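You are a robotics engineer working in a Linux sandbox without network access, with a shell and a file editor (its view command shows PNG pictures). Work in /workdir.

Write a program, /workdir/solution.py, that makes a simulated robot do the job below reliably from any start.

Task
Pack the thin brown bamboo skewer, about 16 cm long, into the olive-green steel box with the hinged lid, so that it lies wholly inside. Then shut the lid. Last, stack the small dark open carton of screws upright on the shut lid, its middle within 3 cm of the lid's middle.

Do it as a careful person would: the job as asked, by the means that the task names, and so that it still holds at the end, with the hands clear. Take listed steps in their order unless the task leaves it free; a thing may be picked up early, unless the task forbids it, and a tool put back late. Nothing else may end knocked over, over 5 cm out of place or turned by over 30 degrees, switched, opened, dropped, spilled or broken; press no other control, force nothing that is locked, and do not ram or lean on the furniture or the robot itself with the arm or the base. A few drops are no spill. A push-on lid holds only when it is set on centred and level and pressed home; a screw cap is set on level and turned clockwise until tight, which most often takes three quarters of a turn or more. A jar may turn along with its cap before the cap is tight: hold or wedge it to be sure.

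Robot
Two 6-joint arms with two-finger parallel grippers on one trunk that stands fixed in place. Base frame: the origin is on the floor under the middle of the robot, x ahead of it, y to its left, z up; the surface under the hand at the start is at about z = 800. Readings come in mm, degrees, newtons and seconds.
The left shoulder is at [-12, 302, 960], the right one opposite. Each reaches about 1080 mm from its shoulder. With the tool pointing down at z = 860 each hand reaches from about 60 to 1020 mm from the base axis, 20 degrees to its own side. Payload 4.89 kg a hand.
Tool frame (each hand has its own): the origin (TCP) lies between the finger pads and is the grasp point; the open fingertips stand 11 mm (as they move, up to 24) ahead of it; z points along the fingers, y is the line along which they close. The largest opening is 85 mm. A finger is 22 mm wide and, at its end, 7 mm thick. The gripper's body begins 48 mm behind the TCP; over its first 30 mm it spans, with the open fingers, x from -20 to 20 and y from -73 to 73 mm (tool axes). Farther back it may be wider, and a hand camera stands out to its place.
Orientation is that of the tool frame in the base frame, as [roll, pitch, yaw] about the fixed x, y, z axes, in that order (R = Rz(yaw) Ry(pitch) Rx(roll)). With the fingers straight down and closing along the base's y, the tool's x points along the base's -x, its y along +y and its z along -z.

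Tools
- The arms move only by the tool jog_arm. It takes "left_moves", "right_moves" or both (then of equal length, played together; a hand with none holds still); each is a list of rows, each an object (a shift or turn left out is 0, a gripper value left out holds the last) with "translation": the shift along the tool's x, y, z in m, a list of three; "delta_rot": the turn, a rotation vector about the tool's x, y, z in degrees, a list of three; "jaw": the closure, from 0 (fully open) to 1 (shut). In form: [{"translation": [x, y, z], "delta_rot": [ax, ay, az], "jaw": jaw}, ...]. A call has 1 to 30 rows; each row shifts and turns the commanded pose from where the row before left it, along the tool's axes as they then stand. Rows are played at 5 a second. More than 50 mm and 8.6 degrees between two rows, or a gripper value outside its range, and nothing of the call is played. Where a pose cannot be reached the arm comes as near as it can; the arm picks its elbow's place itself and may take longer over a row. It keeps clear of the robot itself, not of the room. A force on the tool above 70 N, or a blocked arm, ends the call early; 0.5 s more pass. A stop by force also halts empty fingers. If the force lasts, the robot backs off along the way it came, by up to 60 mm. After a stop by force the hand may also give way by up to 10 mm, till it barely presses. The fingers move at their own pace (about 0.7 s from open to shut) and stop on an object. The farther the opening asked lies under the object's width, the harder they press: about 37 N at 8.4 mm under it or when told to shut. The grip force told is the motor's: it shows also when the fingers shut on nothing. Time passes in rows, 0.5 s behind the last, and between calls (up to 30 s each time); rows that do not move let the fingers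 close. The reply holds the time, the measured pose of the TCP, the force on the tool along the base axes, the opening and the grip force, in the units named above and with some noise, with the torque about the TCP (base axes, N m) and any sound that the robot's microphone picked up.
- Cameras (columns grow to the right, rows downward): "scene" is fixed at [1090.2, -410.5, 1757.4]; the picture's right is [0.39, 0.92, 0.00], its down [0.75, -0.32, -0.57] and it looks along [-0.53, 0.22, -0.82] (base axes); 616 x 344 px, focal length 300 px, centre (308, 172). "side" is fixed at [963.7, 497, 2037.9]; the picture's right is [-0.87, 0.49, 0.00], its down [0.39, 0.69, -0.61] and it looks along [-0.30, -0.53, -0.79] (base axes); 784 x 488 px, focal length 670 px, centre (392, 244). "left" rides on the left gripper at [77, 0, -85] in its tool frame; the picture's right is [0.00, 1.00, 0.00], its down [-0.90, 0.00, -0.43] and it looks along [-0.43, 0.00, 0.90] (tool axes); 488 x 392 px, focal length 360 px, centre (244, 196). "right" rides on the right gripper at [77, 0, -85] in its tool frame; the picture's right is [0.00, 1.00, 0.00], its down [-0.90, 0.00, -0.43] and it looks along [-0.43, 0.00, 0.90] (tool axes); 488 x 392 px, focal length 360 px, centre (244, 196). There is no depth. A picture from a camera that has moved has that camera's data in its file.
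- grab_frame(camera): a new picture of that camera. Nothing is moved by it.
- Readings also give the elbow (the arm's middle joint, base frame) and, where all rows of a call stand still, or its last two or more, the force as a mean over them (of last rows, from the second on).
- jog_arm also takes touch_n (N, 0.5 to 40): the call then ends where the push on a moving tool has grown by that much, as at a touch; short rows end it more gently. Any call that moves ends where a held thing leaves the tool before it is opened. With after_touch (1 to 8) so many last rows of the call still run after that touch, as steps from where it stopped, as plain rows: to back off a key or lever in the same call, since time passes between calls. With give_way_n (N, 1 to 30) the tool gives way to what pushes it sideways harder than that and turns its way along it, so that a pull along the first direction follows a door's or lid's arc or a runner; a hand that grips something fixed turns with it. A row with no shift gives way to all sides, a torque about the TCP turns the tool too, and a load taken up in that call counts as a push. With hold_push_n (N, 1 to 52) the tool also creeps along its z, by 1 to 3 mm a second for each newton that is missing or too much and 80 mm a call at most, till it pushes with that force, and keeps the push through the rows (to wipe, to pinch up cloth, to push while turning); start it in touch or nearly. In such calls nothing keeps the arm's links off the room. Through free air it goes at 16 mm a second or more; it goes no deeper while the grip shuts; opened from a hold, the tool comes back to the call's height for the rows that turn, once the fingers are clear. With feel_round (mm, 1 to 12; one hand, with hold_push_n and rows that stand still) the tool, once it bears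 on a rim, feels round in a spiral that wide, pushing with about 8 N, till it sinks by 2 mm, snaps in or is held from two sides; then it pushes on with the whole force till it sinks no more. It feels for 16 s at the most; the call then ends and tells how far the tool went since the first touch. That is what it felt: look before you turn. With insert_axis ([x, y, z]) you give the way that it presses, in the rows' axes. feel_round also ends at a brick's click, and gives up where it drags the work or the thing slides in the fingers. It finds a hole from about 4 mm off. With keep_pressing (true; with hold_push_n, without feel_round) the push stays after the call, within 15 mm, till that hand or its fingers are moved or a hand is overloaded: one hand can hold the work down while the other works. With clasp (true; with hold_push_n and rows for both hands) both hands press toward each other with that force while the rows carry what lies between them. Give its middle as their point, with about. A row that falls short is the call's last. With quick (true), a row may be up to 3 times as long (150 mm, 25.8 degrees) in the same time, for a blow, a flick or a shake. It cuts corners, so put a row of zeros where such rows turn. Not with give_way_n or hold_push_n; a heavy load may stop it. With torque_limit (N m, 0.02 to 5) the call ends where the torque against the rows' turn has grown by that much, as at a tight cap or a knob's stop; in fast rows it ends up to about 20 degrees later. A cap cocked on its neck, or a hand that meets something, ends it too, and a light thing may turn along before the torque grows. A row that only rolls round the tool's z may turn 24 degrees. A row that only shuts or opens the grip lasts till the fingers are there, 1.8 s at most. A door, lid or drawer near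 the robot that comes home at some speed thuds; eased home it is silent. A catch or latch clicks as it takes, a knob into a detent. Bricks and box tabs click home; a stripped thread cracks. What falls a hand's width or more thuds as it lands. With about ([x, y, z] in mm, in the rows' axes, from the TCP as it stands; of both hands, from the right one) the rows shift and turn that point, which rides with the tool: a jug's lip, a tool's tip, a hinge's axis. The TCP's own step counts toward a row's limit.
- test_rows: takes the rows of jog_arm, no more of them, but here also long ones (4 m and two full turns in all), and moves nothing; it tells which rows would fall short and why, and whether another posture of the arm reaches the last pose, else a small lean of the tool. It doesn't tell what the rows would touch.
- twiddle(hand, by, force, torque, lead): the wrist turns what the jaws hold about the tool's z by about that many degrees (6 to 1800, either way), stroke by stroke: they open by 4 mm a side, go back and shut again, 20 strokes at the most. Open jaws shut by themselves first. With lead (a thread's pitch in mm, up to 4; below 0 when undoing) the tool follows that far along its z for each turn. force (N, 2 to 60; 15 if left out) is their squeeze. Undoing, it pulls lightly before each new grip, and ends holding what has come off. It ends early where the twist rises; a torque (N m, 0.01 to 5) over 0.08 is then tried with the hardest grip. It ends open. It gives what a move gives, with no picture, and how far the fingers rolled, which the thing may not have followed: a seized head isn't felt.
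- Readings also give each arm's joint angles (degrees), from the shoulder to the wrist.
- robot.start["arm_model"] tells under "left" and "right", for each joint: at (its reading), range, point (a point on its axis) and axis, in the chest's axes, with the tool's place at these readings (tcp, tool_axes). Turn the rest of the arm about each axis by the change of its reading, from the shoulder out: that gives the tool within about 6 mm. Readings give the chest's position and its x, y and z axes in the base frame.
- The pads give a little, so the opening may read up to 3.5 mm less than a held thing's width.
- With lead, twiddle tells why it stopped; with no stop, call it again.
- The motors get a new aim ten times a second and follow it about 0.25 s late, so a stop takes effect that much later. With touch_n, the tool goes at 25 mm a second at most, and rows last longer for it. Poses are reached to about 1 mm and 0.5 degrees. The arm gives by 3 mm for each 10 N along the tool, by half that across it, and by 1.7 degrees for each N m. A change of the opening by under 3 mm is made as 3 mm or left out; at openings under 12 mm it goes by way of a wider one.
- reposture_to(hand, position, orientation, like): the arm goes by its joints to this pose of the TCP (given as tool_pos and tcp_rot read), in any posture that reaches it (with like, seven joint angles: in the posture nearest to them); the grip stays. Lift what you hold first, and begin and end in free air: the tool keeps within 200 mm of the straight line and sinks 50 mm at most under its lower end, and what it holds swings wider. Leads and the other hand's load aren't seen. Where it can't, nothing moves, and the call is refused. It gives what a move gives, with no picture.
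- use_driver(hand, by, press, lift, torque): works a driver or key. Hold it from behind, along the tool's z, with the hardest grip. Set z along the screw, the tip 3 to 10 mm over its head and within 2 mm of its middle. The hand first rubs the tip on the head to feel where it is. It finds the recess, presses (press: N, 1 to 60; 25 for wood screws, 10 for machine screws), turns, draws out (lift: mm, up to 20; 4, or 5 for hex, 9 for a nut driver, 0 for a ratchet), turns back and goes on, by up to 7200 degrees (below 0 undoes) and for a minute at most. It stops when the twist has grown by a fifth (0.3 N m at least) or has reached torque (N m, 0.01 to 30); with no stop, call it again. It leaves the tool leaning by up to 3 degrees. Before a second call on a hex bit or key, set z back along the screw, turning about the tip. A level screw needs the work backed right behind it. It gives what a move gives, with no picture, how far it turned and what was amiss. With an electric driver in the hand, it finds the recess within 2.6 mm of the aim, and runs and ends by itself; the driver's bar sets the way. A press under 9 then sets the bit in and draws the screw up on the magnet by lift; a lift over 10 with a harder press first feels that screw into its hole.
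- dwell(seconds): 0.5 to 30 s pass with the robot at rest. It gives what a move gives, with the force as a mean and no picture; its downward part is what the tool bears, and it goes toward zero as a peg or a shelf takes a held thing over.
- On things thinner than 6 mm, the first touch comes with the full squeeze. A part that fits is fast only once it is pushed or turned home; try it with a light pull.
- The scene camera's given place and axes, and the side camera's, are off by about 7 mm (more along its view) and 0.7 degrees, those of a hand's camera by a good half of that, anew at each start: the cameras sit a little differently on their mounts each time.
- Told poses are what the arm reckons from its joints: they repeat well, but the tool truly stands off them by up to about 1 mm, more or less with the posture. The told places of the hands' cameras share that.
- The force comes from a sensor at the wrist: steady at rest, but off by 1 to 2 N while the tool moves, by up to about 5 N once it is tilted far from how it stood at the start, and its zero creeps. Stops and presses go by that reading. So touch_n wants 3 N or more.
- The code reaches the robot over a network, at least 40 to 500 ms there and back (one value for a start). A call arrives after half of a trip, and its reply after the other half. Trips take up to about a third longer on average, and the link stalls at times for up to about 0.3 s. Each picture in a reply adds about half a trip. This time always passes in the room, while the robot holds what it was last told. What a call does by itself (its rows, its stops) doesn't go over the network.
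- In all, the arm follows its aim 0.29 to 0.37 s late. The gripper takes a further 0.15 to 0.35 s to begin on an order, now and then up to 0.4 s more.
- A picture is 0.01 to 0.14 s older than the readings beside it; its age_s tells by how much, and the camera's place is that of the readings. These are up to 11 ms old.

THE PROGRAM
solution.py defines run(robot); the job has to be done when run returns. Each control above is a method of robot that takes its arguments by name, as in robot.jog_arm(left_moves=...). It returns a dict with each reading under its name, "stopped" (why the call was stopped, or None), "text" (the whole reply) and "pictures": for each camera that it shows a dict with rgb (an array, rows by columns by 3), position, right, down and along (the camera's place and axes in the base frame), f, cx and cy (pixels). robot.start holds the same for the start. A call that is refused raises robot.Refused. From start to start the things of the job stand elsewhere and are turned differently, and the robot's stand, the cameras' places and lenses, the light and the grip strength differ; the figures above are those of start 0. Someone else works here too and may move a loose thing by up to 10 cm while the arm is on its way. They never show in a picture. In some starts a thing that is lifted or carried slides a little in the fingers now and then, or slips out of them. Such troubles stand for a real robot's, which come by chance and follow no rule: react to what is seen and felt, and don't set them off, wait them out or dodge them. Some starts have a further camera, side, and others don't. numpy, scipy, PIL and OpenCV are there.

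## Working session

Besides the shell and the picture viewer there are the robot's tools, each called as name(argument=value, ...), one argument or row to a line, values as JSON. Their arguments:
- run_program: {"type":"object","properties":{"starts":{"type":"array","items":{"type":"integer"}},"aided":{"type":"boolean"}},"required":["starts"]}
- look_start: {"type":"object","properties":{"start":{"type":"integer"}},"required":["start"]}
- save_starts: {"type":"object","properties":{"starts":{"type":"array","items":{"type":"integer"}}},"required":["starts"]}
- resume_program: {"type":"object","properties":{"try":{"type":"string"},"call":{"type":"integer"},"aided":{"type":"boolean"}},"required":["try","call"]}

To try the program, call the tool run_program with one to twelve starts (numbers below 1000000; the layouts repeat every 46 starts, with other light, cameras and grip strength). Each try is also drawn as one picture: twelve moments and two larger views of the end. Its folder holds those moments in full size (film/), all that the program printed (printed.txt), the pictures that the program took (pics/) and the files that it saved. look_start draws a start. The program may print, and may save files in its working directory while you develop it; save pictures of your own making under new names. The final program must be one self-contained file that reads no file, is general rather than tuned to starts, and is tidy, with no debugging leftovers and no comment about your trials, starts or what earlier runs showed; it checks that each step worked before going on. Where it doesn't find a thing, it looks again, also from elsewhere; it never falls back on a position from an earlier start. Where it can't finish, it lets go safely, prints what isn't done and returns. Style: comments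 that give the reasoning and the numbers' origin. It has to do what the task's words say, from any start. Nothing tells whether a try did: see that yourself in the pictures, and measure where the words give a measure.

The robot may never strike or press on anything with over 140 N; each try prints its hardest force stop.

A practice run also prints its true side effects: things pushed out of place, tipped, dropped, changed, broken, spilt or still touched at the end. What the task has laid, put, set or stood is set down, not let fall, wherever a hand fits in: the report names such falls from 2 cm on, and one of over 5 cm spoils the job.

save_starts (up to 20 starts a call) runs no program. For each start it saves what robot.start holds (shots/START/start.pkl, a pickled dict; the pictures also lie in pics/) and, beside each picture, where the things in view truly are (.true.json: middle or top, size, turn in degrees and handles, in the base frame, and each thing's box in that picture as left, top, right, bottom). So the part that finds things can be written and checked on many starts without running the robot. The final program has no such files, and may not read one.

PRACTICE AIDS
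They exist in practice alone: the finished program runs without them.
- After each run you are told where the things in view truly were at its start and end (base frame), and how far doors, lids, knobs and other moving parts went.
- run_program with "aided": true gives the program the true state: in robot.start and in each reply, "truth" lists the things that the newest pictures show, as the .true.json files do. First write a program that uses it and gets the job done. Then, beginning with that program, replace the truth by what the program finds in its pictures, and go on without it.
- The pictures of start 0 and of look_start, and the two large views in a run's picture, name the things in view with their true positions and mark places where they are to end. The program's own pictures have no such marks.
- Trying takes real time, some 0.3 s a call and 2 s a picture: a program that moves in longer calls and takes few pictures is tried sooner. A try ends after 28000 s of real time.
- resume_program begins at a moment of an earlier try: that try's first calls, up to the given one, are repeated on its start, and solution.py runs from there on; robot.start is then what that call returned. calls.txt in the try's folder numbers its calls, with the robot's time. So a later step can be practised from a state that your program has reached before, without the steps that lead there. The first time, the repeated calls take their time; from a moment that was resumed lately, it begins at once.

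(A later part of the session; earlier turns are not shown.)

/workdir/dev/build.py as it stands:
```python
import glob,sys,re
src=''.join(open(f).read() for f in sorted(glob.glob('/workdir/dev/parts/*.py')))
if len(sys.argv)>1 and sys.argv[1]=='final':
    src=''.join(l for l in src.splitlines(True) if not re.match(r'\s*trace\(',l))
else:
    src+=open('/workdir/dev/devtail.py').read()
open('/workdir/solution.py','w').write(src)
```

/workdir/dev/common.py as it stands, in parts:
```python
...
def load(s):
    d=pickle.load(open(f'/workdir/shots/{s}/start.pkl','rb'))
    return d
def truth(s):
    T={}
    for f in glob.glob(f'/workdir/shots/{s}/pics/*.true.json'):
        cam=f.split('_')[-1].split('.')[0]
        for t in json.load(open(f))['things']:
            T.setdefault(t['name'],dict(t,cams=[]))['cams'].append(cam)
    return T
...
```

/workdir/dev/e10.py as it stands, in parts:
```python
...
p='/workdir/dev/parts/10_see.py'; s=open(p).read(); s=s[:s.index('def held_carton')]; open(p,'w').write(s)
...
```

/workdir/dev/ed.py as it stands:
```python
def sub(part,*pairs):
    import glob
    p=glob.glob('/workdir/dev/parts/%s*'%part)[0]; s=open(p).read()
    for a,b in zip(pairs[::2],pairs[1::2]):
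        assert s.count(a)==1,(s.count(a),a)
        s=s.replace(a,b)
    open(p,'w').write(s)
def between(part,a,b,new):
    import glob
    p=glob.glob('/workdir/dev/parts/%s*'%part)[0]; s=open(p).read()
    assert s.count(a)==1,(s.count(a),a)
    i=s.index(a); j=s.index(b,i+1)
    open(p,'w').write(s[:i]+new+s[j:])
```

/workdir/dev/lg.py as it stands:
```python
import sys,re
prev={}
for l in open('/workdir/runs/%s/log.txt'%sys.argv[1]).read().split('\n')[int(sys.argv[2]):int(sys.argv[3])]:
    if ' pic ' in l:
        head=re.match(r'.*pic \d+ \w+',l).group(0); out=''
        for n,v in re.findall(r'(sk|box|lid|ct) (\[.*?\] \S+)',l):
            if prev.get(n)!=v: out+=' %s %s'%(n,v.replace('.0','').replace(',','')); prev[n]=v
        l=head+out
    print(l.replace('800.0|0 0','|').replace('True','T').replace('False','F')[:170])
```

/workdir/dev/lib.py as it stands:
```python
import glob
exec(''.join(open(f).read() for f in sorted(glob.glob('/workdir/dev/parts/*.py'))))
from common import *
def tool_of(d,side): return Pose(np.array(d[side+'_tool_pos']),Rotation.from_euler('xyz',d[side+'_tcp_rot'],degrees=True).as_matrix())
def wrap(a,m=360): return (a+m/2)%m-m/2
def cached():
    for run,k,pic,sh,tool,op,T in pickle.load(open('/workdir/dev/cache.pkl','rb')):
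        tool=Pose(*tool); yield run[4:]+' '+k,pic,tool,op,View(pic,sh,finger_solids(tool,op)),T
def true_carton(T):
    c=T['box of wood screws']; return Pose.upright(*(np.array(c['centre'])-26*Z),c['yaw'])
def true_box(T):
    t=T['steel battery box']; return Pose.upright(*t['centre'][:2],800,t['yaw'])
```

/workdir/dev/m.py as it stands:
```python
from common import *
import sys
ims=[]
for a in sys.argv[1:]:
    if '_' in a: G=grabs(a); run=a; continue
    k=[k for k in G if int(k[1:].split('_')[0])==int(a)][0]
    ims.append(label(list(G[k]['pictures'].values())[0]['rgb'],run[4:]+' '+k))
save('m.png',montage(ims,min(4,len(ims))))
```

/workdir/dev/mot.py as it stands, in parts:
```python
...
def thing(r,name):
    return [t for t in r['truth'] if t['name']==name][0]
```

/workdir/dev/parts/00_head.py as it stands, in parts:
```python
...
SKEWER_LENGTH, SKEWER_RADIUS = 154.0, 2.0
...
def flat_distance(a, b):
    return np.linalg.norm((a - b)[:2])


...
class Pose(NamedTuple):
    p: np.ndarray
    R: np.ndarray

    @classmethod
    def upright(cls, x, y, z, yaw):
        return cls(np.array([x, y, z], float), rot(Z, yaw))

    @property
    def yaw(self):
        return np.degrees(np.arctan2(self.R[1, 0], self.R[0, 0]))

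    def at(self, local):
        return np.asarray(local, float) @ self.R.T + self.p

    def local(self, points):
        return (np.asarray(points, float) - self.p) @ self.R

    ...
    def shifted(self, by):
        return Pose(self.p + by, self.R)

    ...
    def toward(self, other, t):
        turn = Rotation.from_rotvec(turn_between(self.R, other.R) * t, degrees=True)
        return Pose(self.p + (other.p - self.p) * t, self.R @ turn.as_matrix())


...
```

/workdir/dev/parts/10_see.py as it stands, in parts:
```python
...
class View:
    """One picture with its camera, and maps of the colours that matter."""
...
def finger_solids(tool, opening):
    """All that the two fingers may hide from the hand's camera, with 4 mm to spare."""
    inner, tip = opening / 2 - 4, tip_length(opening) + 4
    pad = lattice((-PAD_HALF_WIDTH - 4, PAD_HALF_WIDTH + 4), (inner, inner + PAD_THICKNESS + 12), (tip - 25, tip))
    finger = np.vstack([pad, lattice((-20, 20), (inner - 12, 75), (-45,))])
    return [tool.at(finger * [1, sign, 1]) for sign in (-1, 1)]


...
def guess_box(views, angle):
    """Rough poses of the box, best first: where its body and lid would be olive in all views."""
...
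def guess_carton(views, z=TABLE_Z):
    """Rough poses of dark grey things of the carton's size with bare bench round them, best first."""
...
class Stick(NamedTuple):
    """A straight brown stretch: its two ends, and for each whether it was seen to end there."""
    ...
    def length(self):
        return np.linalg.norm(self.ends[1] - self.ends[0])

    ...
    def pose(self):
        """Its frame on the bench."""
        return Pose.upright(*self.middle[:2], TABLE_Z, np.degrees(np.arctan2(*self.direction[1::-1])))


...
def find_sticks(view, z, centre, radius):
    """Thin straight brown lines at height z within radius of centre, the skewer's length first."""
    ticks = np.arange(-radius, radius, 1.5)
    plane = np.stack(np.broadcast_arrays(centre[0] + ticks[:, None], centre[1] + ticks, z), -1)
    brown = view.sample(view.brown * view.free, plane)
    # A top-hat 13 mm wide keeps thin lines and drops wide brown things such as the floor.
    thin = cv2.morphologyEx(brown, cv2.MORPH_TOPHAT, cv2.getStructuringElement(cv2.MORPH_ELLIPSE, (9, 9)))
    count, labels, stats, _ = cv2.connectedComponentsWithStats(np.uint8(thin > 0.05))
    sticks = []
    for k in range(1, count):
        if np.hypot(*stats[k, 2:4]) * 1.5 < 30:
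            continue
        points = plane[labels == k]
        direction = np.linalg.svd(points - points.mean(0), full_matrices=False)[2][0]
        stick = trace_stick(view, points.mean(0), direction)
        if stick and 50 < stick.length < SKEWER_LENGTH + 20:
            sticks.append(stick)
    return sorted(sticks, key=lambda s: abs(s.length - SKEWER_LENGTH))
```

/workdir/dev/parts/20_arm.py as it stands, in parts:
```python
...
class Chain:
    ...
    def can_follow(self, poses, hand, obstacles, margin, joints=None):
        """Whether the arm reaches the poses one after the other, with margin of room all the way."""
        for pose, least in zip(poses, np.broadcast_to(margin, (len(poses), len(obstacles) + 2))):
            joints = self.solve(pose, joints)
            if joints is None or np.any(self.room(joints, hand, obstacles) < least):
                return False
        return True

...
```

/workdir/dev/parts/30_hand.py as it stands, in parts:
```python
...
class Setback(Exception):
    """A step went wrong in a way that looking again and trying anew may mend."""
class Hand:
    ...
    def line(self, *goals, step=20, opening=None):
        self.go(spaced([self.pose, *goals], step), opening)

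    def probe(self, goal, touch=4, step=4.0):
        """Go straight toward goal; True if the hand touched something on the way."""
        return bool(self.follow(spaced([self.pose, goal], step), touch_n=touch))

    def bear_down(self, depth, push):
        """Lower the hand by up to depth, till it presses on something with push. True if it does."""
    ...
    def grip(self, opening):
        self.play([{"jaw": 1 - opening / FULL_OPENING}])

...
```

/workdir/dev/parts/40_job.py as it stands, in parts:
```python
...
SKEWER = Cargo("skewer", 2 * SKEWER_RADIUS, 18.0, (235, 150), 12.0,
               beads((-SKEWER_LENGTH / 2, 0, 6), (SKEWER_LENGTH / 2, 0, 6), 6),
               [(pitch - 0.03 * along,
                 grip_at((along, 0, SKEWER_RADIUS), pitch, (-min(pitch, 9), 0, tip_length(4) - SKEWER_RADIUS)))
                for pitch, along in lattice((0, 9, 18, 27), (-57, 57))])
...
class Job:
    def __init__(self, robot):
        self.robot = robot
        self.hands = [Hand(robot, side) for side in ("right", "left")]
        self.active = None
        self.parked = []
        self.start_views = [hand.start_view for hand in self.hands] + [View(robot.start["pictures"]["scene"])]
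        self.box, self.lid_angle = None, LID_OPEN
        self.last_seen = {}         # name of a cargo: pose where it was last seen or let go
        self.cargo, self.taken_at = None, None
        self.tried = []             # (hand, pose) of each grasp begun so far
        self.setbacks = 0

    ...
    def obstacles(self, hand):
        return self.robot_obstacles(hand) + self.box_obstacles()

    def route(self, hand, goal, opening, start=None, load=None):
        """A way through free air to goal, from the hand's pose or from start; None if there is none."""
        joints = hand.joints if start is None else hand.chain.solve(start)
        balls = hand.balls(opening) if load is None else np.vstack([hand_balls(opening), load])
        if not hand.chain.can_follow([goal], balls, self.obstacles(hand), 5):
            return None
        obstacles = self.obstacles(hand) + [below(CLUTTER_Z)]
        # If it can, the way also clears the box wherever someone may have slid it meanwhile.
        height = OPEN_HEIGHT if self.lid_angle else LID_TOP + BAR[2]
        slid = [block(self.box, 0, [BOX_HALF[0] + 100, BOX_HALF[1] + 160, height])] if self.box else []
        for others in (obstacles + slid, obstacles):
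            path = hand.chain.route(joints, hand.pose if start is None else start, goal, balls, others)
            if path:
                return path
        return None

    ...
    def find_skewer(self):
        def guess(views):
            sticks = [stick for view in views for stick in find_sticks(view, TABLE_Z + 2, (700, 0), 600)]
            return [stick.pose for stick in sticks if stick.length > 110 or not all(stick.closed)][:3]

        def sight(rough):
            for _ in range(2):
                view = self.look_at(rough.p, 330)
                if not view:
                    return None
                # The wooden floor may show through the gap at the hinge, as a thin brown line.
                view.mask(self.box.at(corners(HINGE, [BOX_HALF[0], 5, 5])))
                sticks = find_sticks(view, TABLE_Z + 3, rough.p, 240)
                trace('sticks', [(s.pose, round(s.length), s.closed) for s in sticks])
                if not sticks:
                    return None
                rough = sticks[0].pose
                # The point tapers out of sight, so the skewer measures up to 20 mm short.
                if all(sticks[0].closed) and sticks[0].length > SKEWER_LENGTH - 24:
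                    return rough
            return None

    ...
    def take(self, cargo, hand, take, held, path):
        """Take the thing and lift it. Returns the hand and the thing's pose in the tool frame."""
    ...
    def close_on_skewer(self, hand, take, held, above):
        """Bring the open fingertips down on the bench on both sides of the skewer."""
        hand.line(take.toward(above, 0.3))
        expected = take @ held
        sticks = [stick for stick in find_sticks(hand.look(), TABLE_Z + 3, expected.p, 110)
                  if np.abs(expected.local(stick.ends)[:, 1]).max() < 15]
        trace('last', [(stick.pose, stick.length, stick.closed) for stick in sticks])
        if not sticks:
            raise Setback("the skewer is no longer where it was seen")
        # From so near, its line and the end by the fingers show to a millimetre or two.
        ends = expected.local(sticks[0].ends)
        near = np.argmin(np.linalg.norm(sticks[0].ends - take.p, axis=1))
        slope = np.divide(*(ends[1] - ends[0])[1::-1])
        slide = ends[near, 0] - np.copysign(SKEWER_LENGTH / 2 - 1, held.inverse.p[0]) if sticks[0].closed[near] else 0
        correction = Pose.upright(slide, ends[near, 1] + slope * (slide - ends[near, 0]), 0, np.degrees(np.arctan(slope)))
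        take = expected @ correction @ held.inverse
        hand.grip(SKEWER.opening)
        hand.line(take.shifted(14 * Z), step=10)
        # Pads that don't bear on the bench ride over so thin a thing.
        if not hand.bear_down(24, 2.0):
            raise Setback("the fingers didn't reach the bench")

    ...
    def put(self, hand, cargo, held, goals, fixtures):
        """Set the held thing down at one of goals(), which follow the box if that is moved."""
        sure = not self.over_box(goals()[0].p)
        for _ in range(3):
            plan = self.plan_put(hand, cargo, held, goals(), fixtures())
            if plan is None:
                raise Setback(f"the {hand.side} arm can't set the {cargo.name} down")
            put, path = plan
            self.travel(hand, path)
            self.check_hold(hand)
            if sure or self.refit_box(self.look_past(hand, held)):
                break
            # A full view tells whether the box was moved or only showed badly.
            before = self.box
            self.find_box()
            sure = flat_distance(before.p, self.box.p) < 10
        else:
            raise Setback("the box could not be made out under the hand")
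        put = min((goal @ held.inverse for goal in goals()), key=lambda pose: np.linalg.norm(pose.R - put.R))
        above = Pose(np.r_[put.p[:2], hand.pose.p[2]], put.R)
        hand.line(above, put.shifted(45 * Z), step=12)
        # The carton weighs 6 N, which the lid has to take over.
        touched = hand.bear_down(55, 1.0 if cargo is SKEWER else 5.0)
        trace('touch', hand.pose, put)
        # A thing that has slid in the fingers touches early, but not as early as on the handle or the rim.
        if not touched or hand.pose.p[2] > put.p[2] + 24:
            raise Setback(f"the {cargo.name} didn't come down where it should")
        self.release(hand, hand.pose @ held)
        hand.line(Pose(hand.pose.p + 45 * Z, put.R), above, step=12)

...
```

```bash
cd /workdir/dev; cat > e23.py <<'EOF'
from lib import *
import time
S=list(range(52))+list(range(1000,1008))
res={3:[],4:[]}
for s in S:
    d=load(s); T=truth(s); t=T['long bamboo skewer']
    views=[View(d['pictures'][k],blockers=finger_solids(tool_of(d,k),85) if k in('left','right') else ()) for k in ('right','left','scene','side') if k in d['pictures']]
    sts=[find_sticks(v,802,(700,0),600) for v in views]
    for n in (3,4):
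        st=[k for l in sts[:n] for k in l if k.length>110 or not all(k.closed)]
        st.sort(key=lambda k:abs(k.length-145))
        a=next((i for i,k in enumerate(st) if flat_distance(k.middle,np.array(t['centre']))<60),9)
        b=next((i for i,k in enumerate(guess_box(views[:n],105)) if flat_distance(k.p,true_box(T).p)<50),9)
        c=next((i for i,k in enumerate(guess_carton(views[:n])) if flat_distance(k.p,true_carton(T).p)<50),9)
        res[n].append((a,b,c))
    if len(views)<4: print('noside',s)
for n in res: print(n,[np.bincount(c,minlength=10).tolist() for c in np.array(res[n]).T])
EOF
OMP_NUM_THREADS=1 python3 e23.py
```

```text
3 [[50, 0, 0, 0, 0, 0, 0, 0, 0, 10], [60, 0, 0, 0, 0, 0, 0, 0, 0, 0], [54, 4, 1, 0, 0, 0, 0, 0, 0, 1]]
4 [[59, 0, 0, 0, 0, 0, 0, 0, 0, 1], [60, 0, 0, 0, 0, 0, 0, 0, 0, 0], [54, 4, 0, 1, 0, 0, 0, 0, 0, 1]]
```

```bash
cd /workdir/dev; python3 - <<'EOF'
from ed import *
sub('40','''        self.start_views = [hand.start_view for hand in self.hands] + [View(robot.start["pictures"]["scene"])]
''','''        self.start_views = [hand.start_view for hand in self.hands] + [
            View(picture) for camera, picture in robot.start["pictures"].items() if camera in ("scene", "side")]
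''',
'''            return [stick.pose for stick in sticks if stick.length > 110 or not all(stick.closed)][:3]
''','''            sticks.sort(key=Stick.misfit)
            return [stick.pose for stick in sticks if stick.length > 110 or not all(stick.closed)][:3]
''',
'''                # The point tapers out of sight, so the skewer measures up to 20 mm short.
                if all(sticks[0].closed) and sticks[0].length > SKEWER_LENGTH - 24:
''','''                if all(sticks[0].closed) and sticks[0].misfit() < 16:
''',
'''        hand.line(take.toward(above, 0.3))
        expected''','''        if hand.probe(take.toward(above, 0.3), touch=6, step=5):
            raise Setback("something stands in the way beside the skewer")
        expected''',
'''        hand.grip(SKEWER.opening)
        hand.line(take.shifted(14 * Z), step=10)
        # Pads that don't bear on the bench ride over so thin a thing.
        if not hand.bear_down(24, 2.0):
''','''        height = hand.pose.p[2] - take.p[2]
        hand.line(take.shifted(height * Z), step=10, opening=SKEWER.opening)
        hand.grip(SKEWER.opening)
        # Pads that don't bear on the bench ride over so thin a thing.
        if not hand.bear_down(height + 10, 2.0):
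''',
'hand.line(above, put.shifted(45 * Z), step=12)','hand.line(above, put.shifted(45 * Z), step=16)',
'''        if not hand.chain.can_follow([goal], balls, self.obstacles(hand), 5):
''','''        if joints is None or not hand.chain.can_follow([goal], balls, self.obstacles(hand), 5):
''',
'''        hand.line(take.shifted(height * Z), step=10, opening=SKEWER.opening)
''','''        hand.line(take.shifted(height * Z), step=10)
''')
sub('10','''    @property
    def middle(self):''','''    def misfit(self):
        """How far it is from the skewer's length. The point tapers out of sight, by 8 mm as a rule."""
        return abs(self.length - (SKEWER_LENGTH - 8))

    @property
    def middle(self):''','sorted(sticks, key=lambda s: abs(s.length - SKEWER_LENGTH))','sorted(sticks, key=Stick.misfit)')
EOF
python3 build.py; grep -n "def rest_pose" -A12 parts/40_job.py
```

```text
72:    def rest_pose(hand):
73-        """High up beside the robot, where the arm hides nothing and leaves the other one room."""
74-        outward = np.sign(hand.chain.base[1])
75-        rest = Pose(hand.chain.base + [340, 200 * outward, 270], pointing_down((-1, -0.6 * outward)))
76-        return rest if hand.load is None else Pose(rest.p, hand.pose.headed(rest.yaw).R)
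77-
78-    def robot_obstacles(self, hand):
79-        other = next(h for h in self.hands if h is not hand)
80-        resting = other.chain.balls(other.chain.solve(self.rest_pose(other)), other.balls())
81-        trunk = block(Pose(np.zeros(3), np.eye(3)), 0, [45 + SELF_MARGIN, 45 + SELF_MARGIN, 2000])
82-        return [trunk, cloud(np.vstack(resting) + [0, 0, 0, ARM_MARGIN])]
83-
84-    def box_obstacles(self):
```

run_program(
  starts=[32,33,34,35,36,37,38,39,41,42,45],
  aided=true,
)

```text
start 32: the program ran to its end; ended at 135 s after 65 calls; force stops 0; side effects: none; picture: runs/018_start32/film.png
truly, at the start (base frame, mm): long bamboo skewer middle [846.0, -34.0, 802.0], turned -51.0 degrees; steel battery box middle [438.0, 441.0, 842.0], turned -51.0 degrees; battery box lid middle [503.0, 493.0, 949.0], turned to 105.0 degrees (shut 0.0, open 105.0); box of wood screws middle [426.0, -155.0, 826.0], turned -90.0 degrees; arming switch middle [629.0, 520.0, 840.0], slid to 0.0 (shut 0.0, open 10.0); beeper switch middle [629.0, 610.0, 840.0], slid to 0.0 (shut 0.0, open 10.0); pitch stick middle [673.0, 517.0, 851.0], turned to 0.0 degrees (shut -26.0, open 26.0); throttle stick middle [664.0, 603.0, 849.0], turned to -26.0 degrees (shut -26.0, open 26.0); radio power switch middle [677.0, 565.0, 840.0], slid to 0.0 (shut 0.0, open 10.0); radio transmitter middle [669.0, 560.0, 818.0], turned -90.0 degrees
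truly, at the end (base frame, mm): long bamboo skewer middle [438.0, 437.0, 806.0], turned 129.0 degrees; steel battery box middle [436.0, 440.0, 842.0], turned -51.0 degrees; battery box lid middle [434.0, 439.0, 890.0], turned to -0.0 degrees (shut 0.0, open 105.0); box of wood screws middle [451.0, 450.0, 917.0], turned 128.0 degrees
truly, parts that move: battery box lid turns from 0 (shut) to 105 (open) degrees: 105 at the start, -0 to 105 on the way, -0 at the end; arming switch slides from 0 (shut) to 10 (open) mm: 0 at the start, 0 to 0 on the way, 0 at the end; beeper switch slides from 0 (shut) to 10 (open) mm: 0 at the start, 0 to 0 on the way, 0 at the end; pitch stick turns from -26 (shut) to 26 (open) degrees: 0 at the start, 0 to 0 on the way, 0 at the end; throttle stick turns from -26 (shut) to 26 (open) degrees: -26 at the start, -26 to -26 on the way, -26 at the end; radio power switch slides from 0 (shut) to 10 (open) mm: 0 at the start, 0 to 0 on the way, 0 at the end; front left motor turns from 0 (shut) to 360 (open) degrees: -0 at the start, -0 to -0 on the way, -0 at the end; flight camera turns from 0 (shut) to 50 (open) degrees: 17 at the start, 17 to 17 on the way, 17 at the end
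Done: the skewer is packed, the lid shut and the carton stacked on it.

start 33: the program ran to its end; ended at 153 s after 65 calls; force stops 0; side effects: none; picture: runs/018_start33/film.png
truly, at the start (base frame, mm): long bamboo skewer middle [946.0, -134.0, 802.0], turned -51.0 degrees; steel battery box middle [580.0, 169.0, 842.0], turned -68.0 degrees; battery box lid middle [657.0, 200.0, 949.0], turned to 105.0 degrees (shut 0.0, open 105.0); box of wood screws middle [616.0, -258.0, 826.0], turned -90.0 degrees
truly, at the end (base frame, mm): long bamboo skewer middle [581.0, 165.0, 806.0], turned 112.0 degrees; steel battery box middle [579.0, 168.0, 842.0], turned -68.0 degrees; battery box lid middle [577.0, 167.0, 890.0], turned to -0.0 degrees (shut 0.0, open 105.0); box of wood screws middle [595.0, 174.0, 917.0], turned 112.0 degrees; anticlockwise spare propeller middle [480.0, -560.0, 803.0], turned -96.0 degrees; clockwise spare propeller middle [540.0, -560.0, 803.0], turned -78.0 degrees
truly, parts that move: battery box lid turns from 0 (shut) to 105 (open) degrees: 105 at the start, -0 to 105 on the way, -0 at the end; arming switch slides from 0 (shut) to 10 (open) mm: 0 at the start, 0 to 0 on the way, 0 at the end; pitch stick turns from -26 (shut) to 26 (open) degrees: 0 at the start, 0 to 0 on the way, 0 at the end; front left motor turns from 0 (shut) to 360 (open) degrees: -0 at the start, -0 to -0 on the way, -0 at the end; flight camera turns from 0 (shut) to 50 (open) degrees: 17 at the start, 17 to 17 on the way, 17 at the end; radio power switch slides from 0 (shut) to 10 (open) mm: 0 at the start, 0 to 0 on the way, 0 at the end
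Done: the skewer is packed, the lid shut and the carton stacked on it.

start 34: the program ran to its end; ended at 145 s after 62 calls; force stops 0; side effects: none; picture: runs/018_start34/film.png
truly, at the start (base frame, mm): long bamboo skewer middle [846.0, -84.0, 802.0], turned -51.0 degrees; steel battery box middle [492.0, 63.0, 842.0], turned 90.0 degrees; battery box lid middle [409.0, 63.0, 949.0], turned to 105.0 degrees (shut 0.0, open 105.0); box of wood screws middle [459.0, -241.0, 826.0], turned -90.0 degrees; flight battery middle [635.0, 250.0, 814.0], turned -90.0 degrees; red lead of the blue battery middle [646.0, 174.0, 804.0]; black lead of the blue battery middle [656.0, 175.0, 803.0]; blue battery plug middle [635.0, 121.0, 804.0], turned 0.0 degrees
truly, at the end (base frame, mm): long bamboo skewer middle [493.0, 61.0, 806.0], turned -90.0 degrees; steel battery box middle [492.0, 62.0, 842.0], turned 90.0 degrees; battery box lid middle [495.0, 62.0, 890.0], turned to -0.0 degrees (shut 0.0, open 105.0); box of wood screws middle [476.0, 63.0, 917.0], turned -90.0 degrees; anticlockwise spare propeller middle [380.0, -510.0, 803.0], turned -96.0 degrees; clockwise spare propeller middle [440.0, -510.0, 803.0], turned -78.0 degrees; purple battery plug middle [540.0, -639.0, 804.0], turned 0.0 degrees
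truly, parts that move: battery box lid turns from 0 (shut) to 105 (open) degrees: 105 at the start, 0 to 105 on the way, -0 at the end; rear left motor turns from 0 (shut) to 360 (open) degrees: 0 at the start, 0 to 0 on the way, 0 at the end; flight camera turns from 0 (shut) to 50 (open) degrees: 17 at the start, 17 to 17 on the way, 17 at the end; quadcopter battery connector turns from -10 (shut) to 60 (open) degrees: -0 at the start, -0 to -0 on the way, -0 at the end; front left motor turns from 0 (shut) to 360 (open) degrees: -0 at the start, -0 to -0 on the way, -0 at the end
Done: the skewer is packed, the lid shut and the carton stacked on it.

start 35: the program ran to its end; ended at 143 s after 65 calls; force stops 0; side effects: none; picture: runs/018_start35/film.png
truly, at the start (base frame, mm): long bamboo skewer middle [896.0, -84.0, 802.0], turned -51.0 degrees; steel battery box middle [550.0, 49.0, 842.0], turned -177.0 degrees; battery box lid middle [554.0, -34.0, 949.0], turned to 105.0 degrees (shut 0.0, open 105.0); box of wood screws middle [579.0, -213.0, 826.0], turned -90.0 degrees
truly, at the end (base frame, mm): long bamboo skewer middle [551.0, 54.0, 806.0], turned 3.0 degrees; steel battery box middle [550.0, 53.0, 842.0], turned -177.0 degrees; battery box lid middle [550.0, 55.0, 890.0], turned to -0.0 degrees (shut 0.0, open 105.0); box of wood screws middle [551.0, 37.0, 917.0], turned 3.0 degrees; anticlockwise spare propeller middle [430.0, -510.0, 803.0], turned -96.0 degrees; clockwise spare propeller middle [490.0, -510.0, 803.0], turned -78.0 degrees
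truly, parts that move: battery box lid turns from 0 (shut) to 105 (open) degrees: 105 at the start, -0 to 105 on the way, -0 at the end; front left motor turns from 0 (shut) to 360 (open) degrees: -0 at the start, -0 to -0 on the way, -0 at the end; flight camera turns from 0 (shut) to 50 (open) degrees: 17 at the start, 17 to 17 on the way, 17 at the end; arming switch slides from 0 (shut) to 10 (open) mm: 0 at the start, 0 to 0 on the way, 0 at the end; pitch stick turns from -26 (shut) to 26 (open) degrees: 0 at the start, 0 to 0 on the way, 0 at the end
Done: the skewer is packed, the lid shut and the carton stacked on it.

start 36: the program ran to its end; ended at 128 s after 62 calls; force stops 0; side effects: none; picture: runs/018_start36/film.png
truly, at the start (base frame, mm): long bamboo skewer middle [896.0, -84.0, 802.0], turned -51.0 degrees; steel battery box middle [505.0, 56.0, 842.0], turned 161.0 degrees; battery box lid middle [478.0, -23.0, 949.0], turned to 105.0 degrees (shut 0.0, open 105.0); box of wood screws middle [475.0, -207.0, 826.0], turned -90.0 degrees
truly, at the end (base frame, mm): long bamboo skewer middle [506.0, 57.0, 806.0], turned -19.0 degrees; steel battery box middle [505.0, 58.0, 842.0], turned 161.0 degrees; battery box lid middle [506.0, 60.0, 890.0], turned to -0.0 degrees (shut 0.0, open 105.0); box of wood screws middle [499.0, 42.0, 917.0], turned -19.0 degrees; anticlockwise spare propeller middle [430.0, -510.0, 803.0], turned -96.0 degrees; clockwise spare propeller middle [490.0, -510.0, 803.0], turned -78.0 degrees
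truly, parts that move: battery box lid turns from 0 (shut) to 105 (open) degrees: 105 at the start, -0 to 105 on the way, -0 at the end; front left motor turns from 0 (shut) to 360 (open) degrees: -0 at the start, -0 to -0 on the way, -0 at the end; flight camera turns from 0 (shut) to 50 (open) degrees: 17 at the start, 17 to 17 on the way, 17 at the end
Done: the skewer is packed, the lid shut and the carton stacked on it.

start 37: the program ran to its end; ended at 178 s after 81 calls; force stops 0; side effects: none; picture: runs/018_start37/film.png
truly, at the start (base frame, mm): long bamboo skewer middle [846.0, -134.0, 802.0], turned -51.0 degrees; steel battery box middle [464.0, 172.0, 842.0], turned -151.0 degrees; battery box lid middle [504.0, 99.0, 949.0], turned to 105.0 degrees (shut 0.0, open 105.0); box of wood screws middle [375.0, 1.0, 826.0], turned -90.0 degrees; arming switch middle [629.0, 420.0, 840.0], slid to 0.0 (shut 0.0, open 10.0); flight battery middle [635.0, 200.0, 814.0], turned -90.0 degrees; pitch stick middle [673.0, 417.0, 851.0], turned to 0.0 degrees (shut -26.0, open 26.0)
truly, at the end (base frame, mm): long bamboo skewer middle [469.0, 171.0, 806.0], turned -152.0 degrees; steel battery box middle [465.0, 171.0, 842.0], turned -151.0 degrees; battery box lid middle [463.0, 173.0, 890.0], turned to -0.0 degrees (shut 0.0, open 105.0); box of wood screws middle [472.0, 154.0, 917.0], turned 28.0 degrees; anticlockwise spare propeller middle [380.0, -560.0, 803.0], turned -96.0 degrees; clockwise spare propeller middle [440.0, -560.0, 803.0], turned -78.0 degrees; flight battery middle [540.0, -560.0, 814.0], turned -90.0 degrees; marker pen middle [380.0, 760.0, 809.0], turned -80.0 degrees; stubby screwdriver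 middle [510.0, 720.0, 816.0], turned -110.0 degrees
truly, parts that move: battery box lid turns from 0 (shut) to 105 (open) degrees: 105 at the start, -0 to 105 on the way, -0 at the end; arming switch slides from 0 (shut) to 10 (open) mm: 0 at the start, 0 to 0 on the way, 0 at the end; pitch stick turns from -26 (shut) to 26 (open) degrees: 0 at the start, 0 to 0 on the way, 0 at the end; front left motor turns from 0 (shut) to 360 (open) degrees: -0 at the start, -0 to -0 on the way, -0 at the end; tape lock slides from 0 (shut) to 5 (open) mm: 0 at the start, 0 to 0 on the way, 0 at the end; flight camera turns from 0 (shut) to 50 (open) degrees: 17 at the start, 17 to 17 on the way, 17 at the end; radio power switch slides from 0 (shut) to 10 (open) mm: 0 at the start, 0 to 0 on the way, 0 at the end; beeper switch slides from 0 (shut) to 10 (open) mm: 0 at the start, 0 to 0 on the way, 0 at the end
Done: the skewer is packed, the lid shut and the carton stacked on it.

start 38: the program ran to its end; ended at 172 s after 64 calls; force stops 0; side effects: prop bag was pushed out of place; picture: runs/018_start38/film.png
truly, at the start (base frame, mm): long bamboo skewer middle [896.0, -84.0, 802.0], turned -51.0 degrees; steel battery box middle [544.0, 97.0, 842.0], turned 49.0 degrees; battery box lid middle [481.0, 151.0, 949.0], turned to 105.0 degrees (shut 0.0, open 105.0); box of wood screws middle [607.0, -363.0, 826.0], turned -90.0 degrees; flight battery middle [685.0, 250.0, 814.0], turned -90.0 degrees; red lead of the blue battery middle [696.0, 174.0, 804.0]; blue battery plug middle [685.0, 121.0, 804.0], turned 0.0 degrees
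truly, at the end (base frame, mm): long bamboo skewer middle [544.0, 97.0, 806.0], turned -130.0 degrees; steel battery box middle [544.0, 97.0, 842.0], turned 50.0 degrees; battery box lid middle [546.0, 96.0, 890.0], turned to -0.0 degrees (shut 0.0, open 105.0); box of wood screws middle [531.0, 111.0, 917.0], turned -130.0 degrees; anticlockwise spare propeller middle [430.0, -510.0, 803.0], turned -96.0 degrees; clockwise spare propeller middle [490.0, -510.0, 803.0], turned -78.0 degrees
truly, parts that move: battery box lid turns from 0 (shut) to 105 (open) degrees: 105 at the start, -0 to 105 on the way, -0 at the end; front left motor turns from 0 (shut) to 360 (open) degrees: -0 at the start, -0 to -0 on the way, -0 at the end; flight camera turns from 0 (shut) to 50 (open) degrees: 17 at the start, 17 to 17 on the way, 17 at the end; quadcopter battery connector turns from -10 (shut) to 60 (open) degrees: -0 at the start, -0 to -0 on the way, -0 at the end; charger go key slides from 0 (shut) to 2 (open) mm: -0 at the start, -0 to -0 on the way, -0 at the end; charger end key slides from 0 (shut) to 2 (open) mm: -0 at the start, -0 to -0 on the way, -0 at the end; charger mode dial turns from 0 (shut) to 120 (open) degrees: 120 at the start, 120 to 120 on the way, 120 at the end
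Done: the skewer is packed, the lid shut and the carton stacked on it.

start 39: the program ran to its end; ended at 156 s after 68 calls; force stops 0; side effects: none; picture: runs/018_start39/film.png
truly, at the start (base frame, mm): long bamboo skewer middle [846.0, -34.0, 802.0], turned -51.0 degrees; steel battery box middle [485.0, 169.0, 842.0], turned -93.0 degrees; battery box lid middle [568.0, 165.0, 949.0], turned to 105.0 degrees (shut 0.0, open 105.0); box of wood screws middle [412.0, -43.0, 826.0], turned -90.0 degrees; arming switch middle [629.0, 520.0, 840.0], slid to 0.0 (shut 0.0, open 10.0); pitch stick middle [673.0, 517.0, 851.0], turned to 0.0 degrees (shut -26.0, open 26.0); flight battery middle [635.0, 300.0, 814.0], turned -90.0 degrees; radio power switch middle [677.0, 565.0, 840.0], slid to 0.0 (shut 0.0, open 10.0); beeper switch middle [629.0, 610.0, 840.0], slid to 0.0 (shut 0.0, open 10.0); throttle stick middle [664.0, 603.0, 849.0], turned to -26.0 degrees (shut -26.0, open 26.0); radio transmitter middle [669.0, 560.0, 818.0], turned -90.0 degrees; red lead of the blue battery middle [646.0, 225.0, 804.0]; black lead of the blue battery middle [656.0, 225.0, 803.0]
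truly, at the end (base frame, mm): long bamboo skewer middle [486.0, 170.0, 806.0], turned 86.0 degrees; steel battery box middle [485.0, 170.0, 842.0], turned -93.0 degrees; battery box lid middle [482.0, 170.0, 890.0], turned to -0.0 degrees (shut 0.0, open 105.0); box of wood screws middle [501.0, 167.0, 917.0], turned 88.0 degrees; purple battery plug middle [540.0, -588.0, 804.0], turned 0.0 degrees
truly, parts that move: battery box lid turns from 0 (shut) to 105 (open) degrees: 105 at the start, -0 to 105 on the way, -0 at the end; arming switch slides from 0 (shut) to 10 (open) mm: 0 at the start, 0 to 0 on the way, 0 at the end; pitch stick turns from -26 (shut) to 26 (open) degrees: 0 at the start, 0 to 0 on the way, 0 at the end; radio power switch slides from 0 (shut) to 10 (open) mm: 0 at the start, 0 to 0 on the way, 0 at the end; beeper switch slides from 0 (shut) to 10 (open) mm: 0 at the start, 0 to 0 on the way, 0 at the end; throttle stick turns from -26 (shut) to 26 (open) degrees: -26 at the start, -26 to -26 on the way, -26 at the end; front left motor turns from 0 (shut) to 360 (open) degrees: -0 at the start, -0 to -0 on the way, -0 at the end; flight camera turns from 0 (shut) to 50 (open) degrees: 17 at the start, 17 to 17 on the way, 17 at the end
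Done: the skewer is packed, the lid shut and the carton stacked on it.

start 41: the program ran to its end; ended at 161 s after 76 calls; force stops 0; side effects: none; picture: runs/018_start41/film.png
truly, at the start (base frame, mm): long bamboo skewer middle [846.0, -84.0, 802.0], turned -51.0 degrees; steel battery box middle [400.0, 48.0, 842.0], turned -84.0 degrees; battery box lid middle [483.0, 56.0, 949.0], turned to 105.0 degrees (shut 0.0, open 105.0); box of wood screws middle [460.0, -357.0, 826.0], turned -90.0 degrees
truly, at the end (base frame, mm): long bamboo skewer middle [424.0, 25.0, 806.0], turned -108.0 degrees; steel battery box middle [398.0, 48.0, 842.0], turned -84.0 degrees; battery box lid middle [396.0, 48.0, 890.0], turned to -0.0 degrees (shut 0.0, open 105.0); box of wood screws middle [415.0, 47.0, 917.0], turned 97.0 degrees; anticlockwise spare propeller middle [380.0, -510.0, 803.0], turned -96.0 degrees; clockwise spare propeller middle [440.0, -510.0, 803.0], turned -78.0 degrees; purple battery plug middle [540.0, -639.0, 804.0], turned 0.0 degrees
truly, parts that move: battery box lid turns from 0 (shut) to 105 (open) degrees: 105 at the start, -0 to 105 on the way, -0 at the end; front left motor turns from 0 (shut) to 360 (open) degrees: -0 at the start, -0 to -0 on the way, -0 at the end; rear left motor turns from 0 (shut) to 360 (open) degrees: 0 at the start, 0 to 0 on the way, 0 at the end; flight camera turns from 0 (shut) to 50 (open) degrees: 17 at the start, 17 to 17 on the way, 17 at the end; charger go key slides from 0 (shut) to 2 (open) mm: -0 at the start, -0 to -0 on the way, -0 at the end; charger end key slides from 0 (shut) to 2 (open) mm: -0 at the start, -0 to -0 on the way, -0 at the end
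Setback: what the hand held has slipped out.
Setback: what the hand held has slipped out.
Done: the skewer is packed, the lid shut and the carton stacked on it.

start 42: the program ran to its end; ended at 275 s after 103 calls; force stops 0; side effects: none; picture: runs/018_start42/film.png
truly, at the start (base frame, mm): long bamboo skewer middle [946.0, -84.0, 802.0], turned -51.0 degrees; steel battery box middle [610.0, 320.0, 842.0], turned -79.0 degrees; battery box lid middle [692.0, 336.0, 949.0], turned to 105.0 degrees (shut 0.0, open 105.0); box of wood screws middle [514.0, -113.0, 826.0], turned -90.0 degrees; anticlockwise spare propeller middle [480.0, -510.0, 803.0], turned -96.0 degrees; clockwise spare propeller middle [540.0, -510.0, 803.0], turned -78.0 degrees; flight battery middle [640.0, -510.0, 814.0], turned -90.0 degrees
truly, at the end (base frame, mm): long bamboo skewer middle [609.0, 326.0, 806.0], turned -80.0 degrees; steel battery box middle [608.0, 321.0, 842.0], turned -80.0 degrees; battery box lid middle [606.0, 320.0, 890.0], turned to -0.0 degrees (shut 0.0, open 105.0); box of wood screws middle [626.0, 324.0, 917.0], turned 100.0 degrees; anticlockwise spare propeller middle [480.0, -510.0, 803.0], turned -96.0 degrees
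truly, parts that move: battery box lid turns from 0 (shut) to 105 (open) degrees: 105 at the start, -0 to 105 on the way, -0 at the end; arming switch slides from 0 (shut) to 10 (open) mm: 0 at the start, 0 to 0 on the way, 0 at the end; pitch stick turns from -26 (shut) to 26 (open) degrees: 0 at the start, 0 to 0 on the way, 0 at the end; radio power switch slides from 0 (shut) to 10 (open) mm: 0 at the start, 0 to 0 on the way, 0 at the end; beeper switch slides from 0 (shut) to 10 (open) mm: 0 at the start, 0 to 0 on the way, 0 at the end; throttle stick turns from -26 (shut) to 26 (open) degrees: -26 at the start, -26 to -26 on the way, -26 at the end; flight camera turns from 0 (shut) to 50 (open) degrees: 17 at the start, 17 to 17 on the way, 17 at the end; front left motor turns from 0 (shut) to 360 (open) degrees: -0 at the start, -0 to -0 on the way, -0 at the end
Setback: the fingers missed the skewer.
Done: the skewer is packed, the lid shut and the carton stacked on it.

start 45: the program ran to its end; ended at 149 s after 64 calls; force stops 0; side effects: none; picture: runs/018_start45/film.png
truly, at the start (base frame, mm): long bamboo skewer middle [846.0, -84.0, 802.0], turned -51.0 degrees; steel battery box middle [476.0, 387.0, 842.0], turned -87.0 degrees; battery box lid middle [559.0, 391.0, 949.0], turned to 105.0 degrees (shut 0.0, open 105.0); box of wood screws middle [363.0, -209.0, 826.0], turned -90.0 degrees; beeper switch middle [629.0, 560.0, 840.0], slid to 0.0 (shut 0.0, open 10.0); throttle stick middle [664.0, 553.0, 849.0], turned to -26.0 degrees (shut -26.0, open 26.0); pitch stick middle [673.0, 467.0, 851.0], turned to 0.0 degrees (shut -26.0, open 26.0)
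truly, at the end (base frame, mm): long bamboo skewer middle [475.0, 383.0, 806.0], turned 93.0 degrees; steel battery box middle [475.0, 386.0, 842.0], turned -87.0 degrees; battery box lid middle [473.0, 386.0, 890.0], turned to -0.0 degrees (shut 0.0, open 105.0); box of wood screws middle [493.0, 386.0, 917.0], turned 93.0 degrees; anticlockwise spare propeller middle [380.0, -510.0, 803.0], turned -96.0 degrees; clockwise spare propeller middle [440.0, -510.0, 803.0], turned -78.0 degrees; purple battery plug middle [540.0, -639.0, 804.0], turned 0.0 degrees
truly, parts that move: battery box lid turns from 0 (shut) to 105 (open) degrees: 105 at the start, -0 to 105 on the way, -0 at the end; beeper switch slides from 0 (shut) to 10 (open) mm: 0 at the start, 0 to 0 on the way, 0 at the end; throttle stick turns from -26 (shut) to 26 (open) degrees: -26 at the start, -26 to -26 on the way, -26 at the end; pitch stick turns from -26 (shut) to 26 (open) degrees: 0 at the start, 0 to 0 on the way, 0 at the end; radio power switch slides from 0 (shut) to 10 (open) mm: 0 at the start, 0 to 0 on the way, 0 at the end; front left motor turns from 0 (shut) to 360 (open) degrees: -0 at the start, -0 to -0 on the way, -0 at the end; rear left motor turns from 0 (shut) to 360 (open) degrees: 0 at the start, 0 to 0 on the way, 0 at the end; flight camera turns from 0 (shut) to 50 (open) degrees: 17 at the start, 17 to 17 on the way, 17 at the end
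Done: the skewer is packed, the lid shut and the carton stacked on it.
```

```bash
cd /workdir/dev; python3 sm.py 018; python3 lg.py 018_start38 0 16; python3 lg.py 018_start41 0 32; python3 lg.py 018_start42 0 32; ls ../runs/018_start38/film; python3 m.py 018_start38 1 2 3 4 018_start42 2 3 4 5
```

```text
018_start32 sk [ 4. -0.] ct [ 2. 18.] d=20 z=917 pics 12   box 0.96 last 0.97 135.1 cpu 4.09
018_start33 sk [4. 1.] ct [ 0. 17.] d=19 z=917 pics 12   box 1.0 last 0.97 153.1 cpu 4.50
018_start34 sk [-1. -1.] ct [ 1. 16.] d=19 z=917 pics 12   box 0.95 last 0.97 144.4 cpu 4.09
018_start35 sk [-1. -1.] ct [-0. 16.] d=18 z=917 pics 12   box 0.82 last 0.97 142.7 cpu 4.02
018_start36 sk [-1.  1.] ct [ 0. 17.] d=19 z=917 pics 12   box 0.84 last 0.97 127.5 cpu 4.17
018_start37 sk [-3.  2.] ct [ 2. 18.] d=21 z=917 pics 18   box 1.0 last 0.96 178.2 cpu 5.04
018_start38 sk [0. 0.] ct [ 2. 19.] d=21 z=917 pics 12   box 0.78 last 0.96 171.6 cpu 4.31
018_start39 sk [-0.  1.] ct [ 2. 16.] d=19 z=917 pics 13   box 1.0 last 1.0 155.4 cpu 5.10
018_start41 sk [26. 23.] ct [ 3. 17.] d=19 z=917 pics 16   box 0.99 last 0.97 160.9 cpu 6.00
      28.0    !! [] stopped in row 8 (left hand): the held thing left the tool; the commanded pose is now the measured one
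      65.4    !! [heard: thud] stopped in row 21 (left hand): the held thing left the tool; the commanded pose is now the measured one
018_start42 sk [-5.  2.] ct [ 0. 18.] d=20 z=917 pics 18 relay  box 0.89 last 0.97 274.6 cpu 6.57
018_start45 sk [ 3. -0.] ct [ 1. 18.] d=20 z=917 pics 12   box 1.0 last 1.0 149.2 cpu 3.88
6.2   pic 0 left sk [896 -84 802] -51 box [544 97 842] 49 lid [481 151 949] 105 ct [607 -363 826] -90
6.2 box (543.8 95.4 | 48.8) 0.96 105.00
10.9   pic 1 left
10.9 sticks [[(900.5 -88.4 | -51.2) 149 [T T]]]
10.9 take right (864.7 -44.0 824.8|-180 0 128.8) (57.0 0.0 24.8|180 0 0.0)
28.9   pic 2 right
28.9 last [[(893.7 -81.1 | -50.5) 144.00 [T F]]]
39.4 width 4.10
48.8   pic 3 right sk [571 125 1044] -131
48.8 refit (543.5 97.4 | 50.2) 0.92 105.00
63.2 touch (580.3 141.0 829.3|-180 0 49.9) (580.0 141.2 828.8|180 0 50.2)
74.3   pic 4 right sk [543 98 806] -130 box [544 98 842] 50 lid [480 151 949] 105
74.3 sticks [[(540.4 96.8 | 50.1) 153 [T T]]]
77.0   pic 5 right
77.0 box (543.0 98.7 | 50.1) 1.00 105.00
77.0 swing right [-1 30 0 0]
5.0   pic 0 left sk [846 -84 802] -51 box [400 48 842] -84 lid [483 56 949] 105 ct [460 -357 826] -90
5.0 box (400.7 46.8 | -84.1) 1.00 105.00
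9.0   pic 1 left
9.0 sticks [[(849.7 -87.7 | -50.8) 148 [T T]]]
9.0 take left (813.6 -43.5 824.8|-180 0 129.2) (57.0 0.0 24.8|180 0 0.0)
16.5   pic 2 left
16.5 last [[(844.4 -80.6 | -50.8) 140.00 [T F]]]
24.8 width 4.20
28.0    !! [] stopped in row 8 (left hand): the held thing left the tool; the commanded pose is now the measured one
35.0   pic 3 left sk [821 -67 802] -51
35.0 box (401.4 45.8 | -84.3) 1.00 105.00
39.9   pic 4 left
39.9 sticks [[(824.4 -71.0 | -51.2) 146 [T T]]]
39.9 take left (788.7 -26.6 824.8|180 0 128.8) (57.0 0.0 24.8|180 0 0.0)
48.8   pic 5 left
48.8 last [[(822.9 -69.1 | -51.4) 154.00 [T F]]]
57.1 width 4.20
65.4    !! [heard: thud] stopped in row 21 (left hand): the held thing left the tool; the commanded pose is now the measured one
70.5   pic 6 left sk [426 24 806] -108
70.5 box (399.4 47.6 | -84.2) 0.99 105.00
74.5   pic 7 left
74.5 sticks [[(419.9 6.4 | 71.1) 116 [T F]]]
82.6   pic 8 left
82.6 sticks [[(427.8 21.4 | 71.3) 150 [T T]] [(328.2 -15.8 | -90.2) 59 [T T]]]
84.2   pic 9 left
84.2 box (400.8 47.0 | -84.2) 1.00 105.00
84.2 swing left [1 30 0 0]
87.8   pic 10 left
87.8 refit (398.2 46.1 | -84.4) 0.97 105.00
87.8    test every row is in reach
92.9 width 8.00 [0.4 0.5 0.9]
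105.2 swung (359.9 42.3 930.5|-180 0 -84.2) (359.7 42.6 932.5|-180 0 -84.3) [1.8 2.  4.2]
4.8   pic 0 left sk [946 -84 802] -51 box [610 320 842] -79 lid [692 336 949] 105 ct [514 -113 826] -90
4.8 box (610.7 319.6 | -79.3) 1.00 105.00
9.6   pic 1 left
9.6 sticks [[(952.5 -88.3 | -51.0) 142 [T T]]]
13.1   pic 2 left
13.1 relay (600.0 0.0 | 0.0)
13.1 take right (915.1 -42.2 826.4|180 -27 -51.0) (-59.3 0.0 26.4|180 -27 0.0)
30.0   pic 3 right
30.0 last [[(946.1 -84.0 | -50.5) 150.00 [T F]]]
40.8 width 3.90
57.0 touch (539.5 0.4 826.4|-180 -27 0.0) (540.7 0.0 826.4|180 -27 0.0)
67.2   pic 4 right sk [598 1 802] 0
67.2 sticks [[(600.5 2.4 | 0.4) 146 [T T]]]
67.2 take left (657.5 2.7 824.8|180 0 0.4) (57.0 0.0 24.8|180 0 0.0)
90.2   pic 5 left
90.2 last [[(600.4 1.7 | -0.1) 148.00 [F T]]]
102.2 width 0.00
112.0   pic 6 left sk [560 62 802] 0
112.0 box (609.1 318.9 | -79.4) 0.99 105.00
117.2   pic 7 left
117.2 sticks [[(566.6 61.3 | -0.1) 144 [T T]]]
117.2 take left (623.6 61.2 824.8|180 0 -0.1) (57.0 0.0 24.8|180 0 0.0)
129.4   pic 8 left
129.4 last [[(562.8 62.0 | -0.1) 148.00 [F T]]]
140.1 width 3.90
155.4   pic 9 left sk [618 281 1043] -80
155.4 refit (610.5 323.1 | -79.6) 1.00 105.00
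165.0 touch (620.7 268.2 829.4|-180 0 -79.4) (620.9 267.0 828.8|180 0 -79.6)
182.3   pic 10 left sk [610 325 806] -79 lid [691 336 949] 105
182.3 sticks [[(608.9 323.0 | 100.2) 154 [T T]]]
184.6   pic 11 left
184.6 box (608.1 320.9 | -79.5) 0.99 105.00
00_0s.png
01_11s.png
02_23s.png
03_44s.png
04_59s.png
05_72s.png
06_85s.png
07_103s.png
08_120s.png
09_143s.png
10_158s.png
11_172s.png
```

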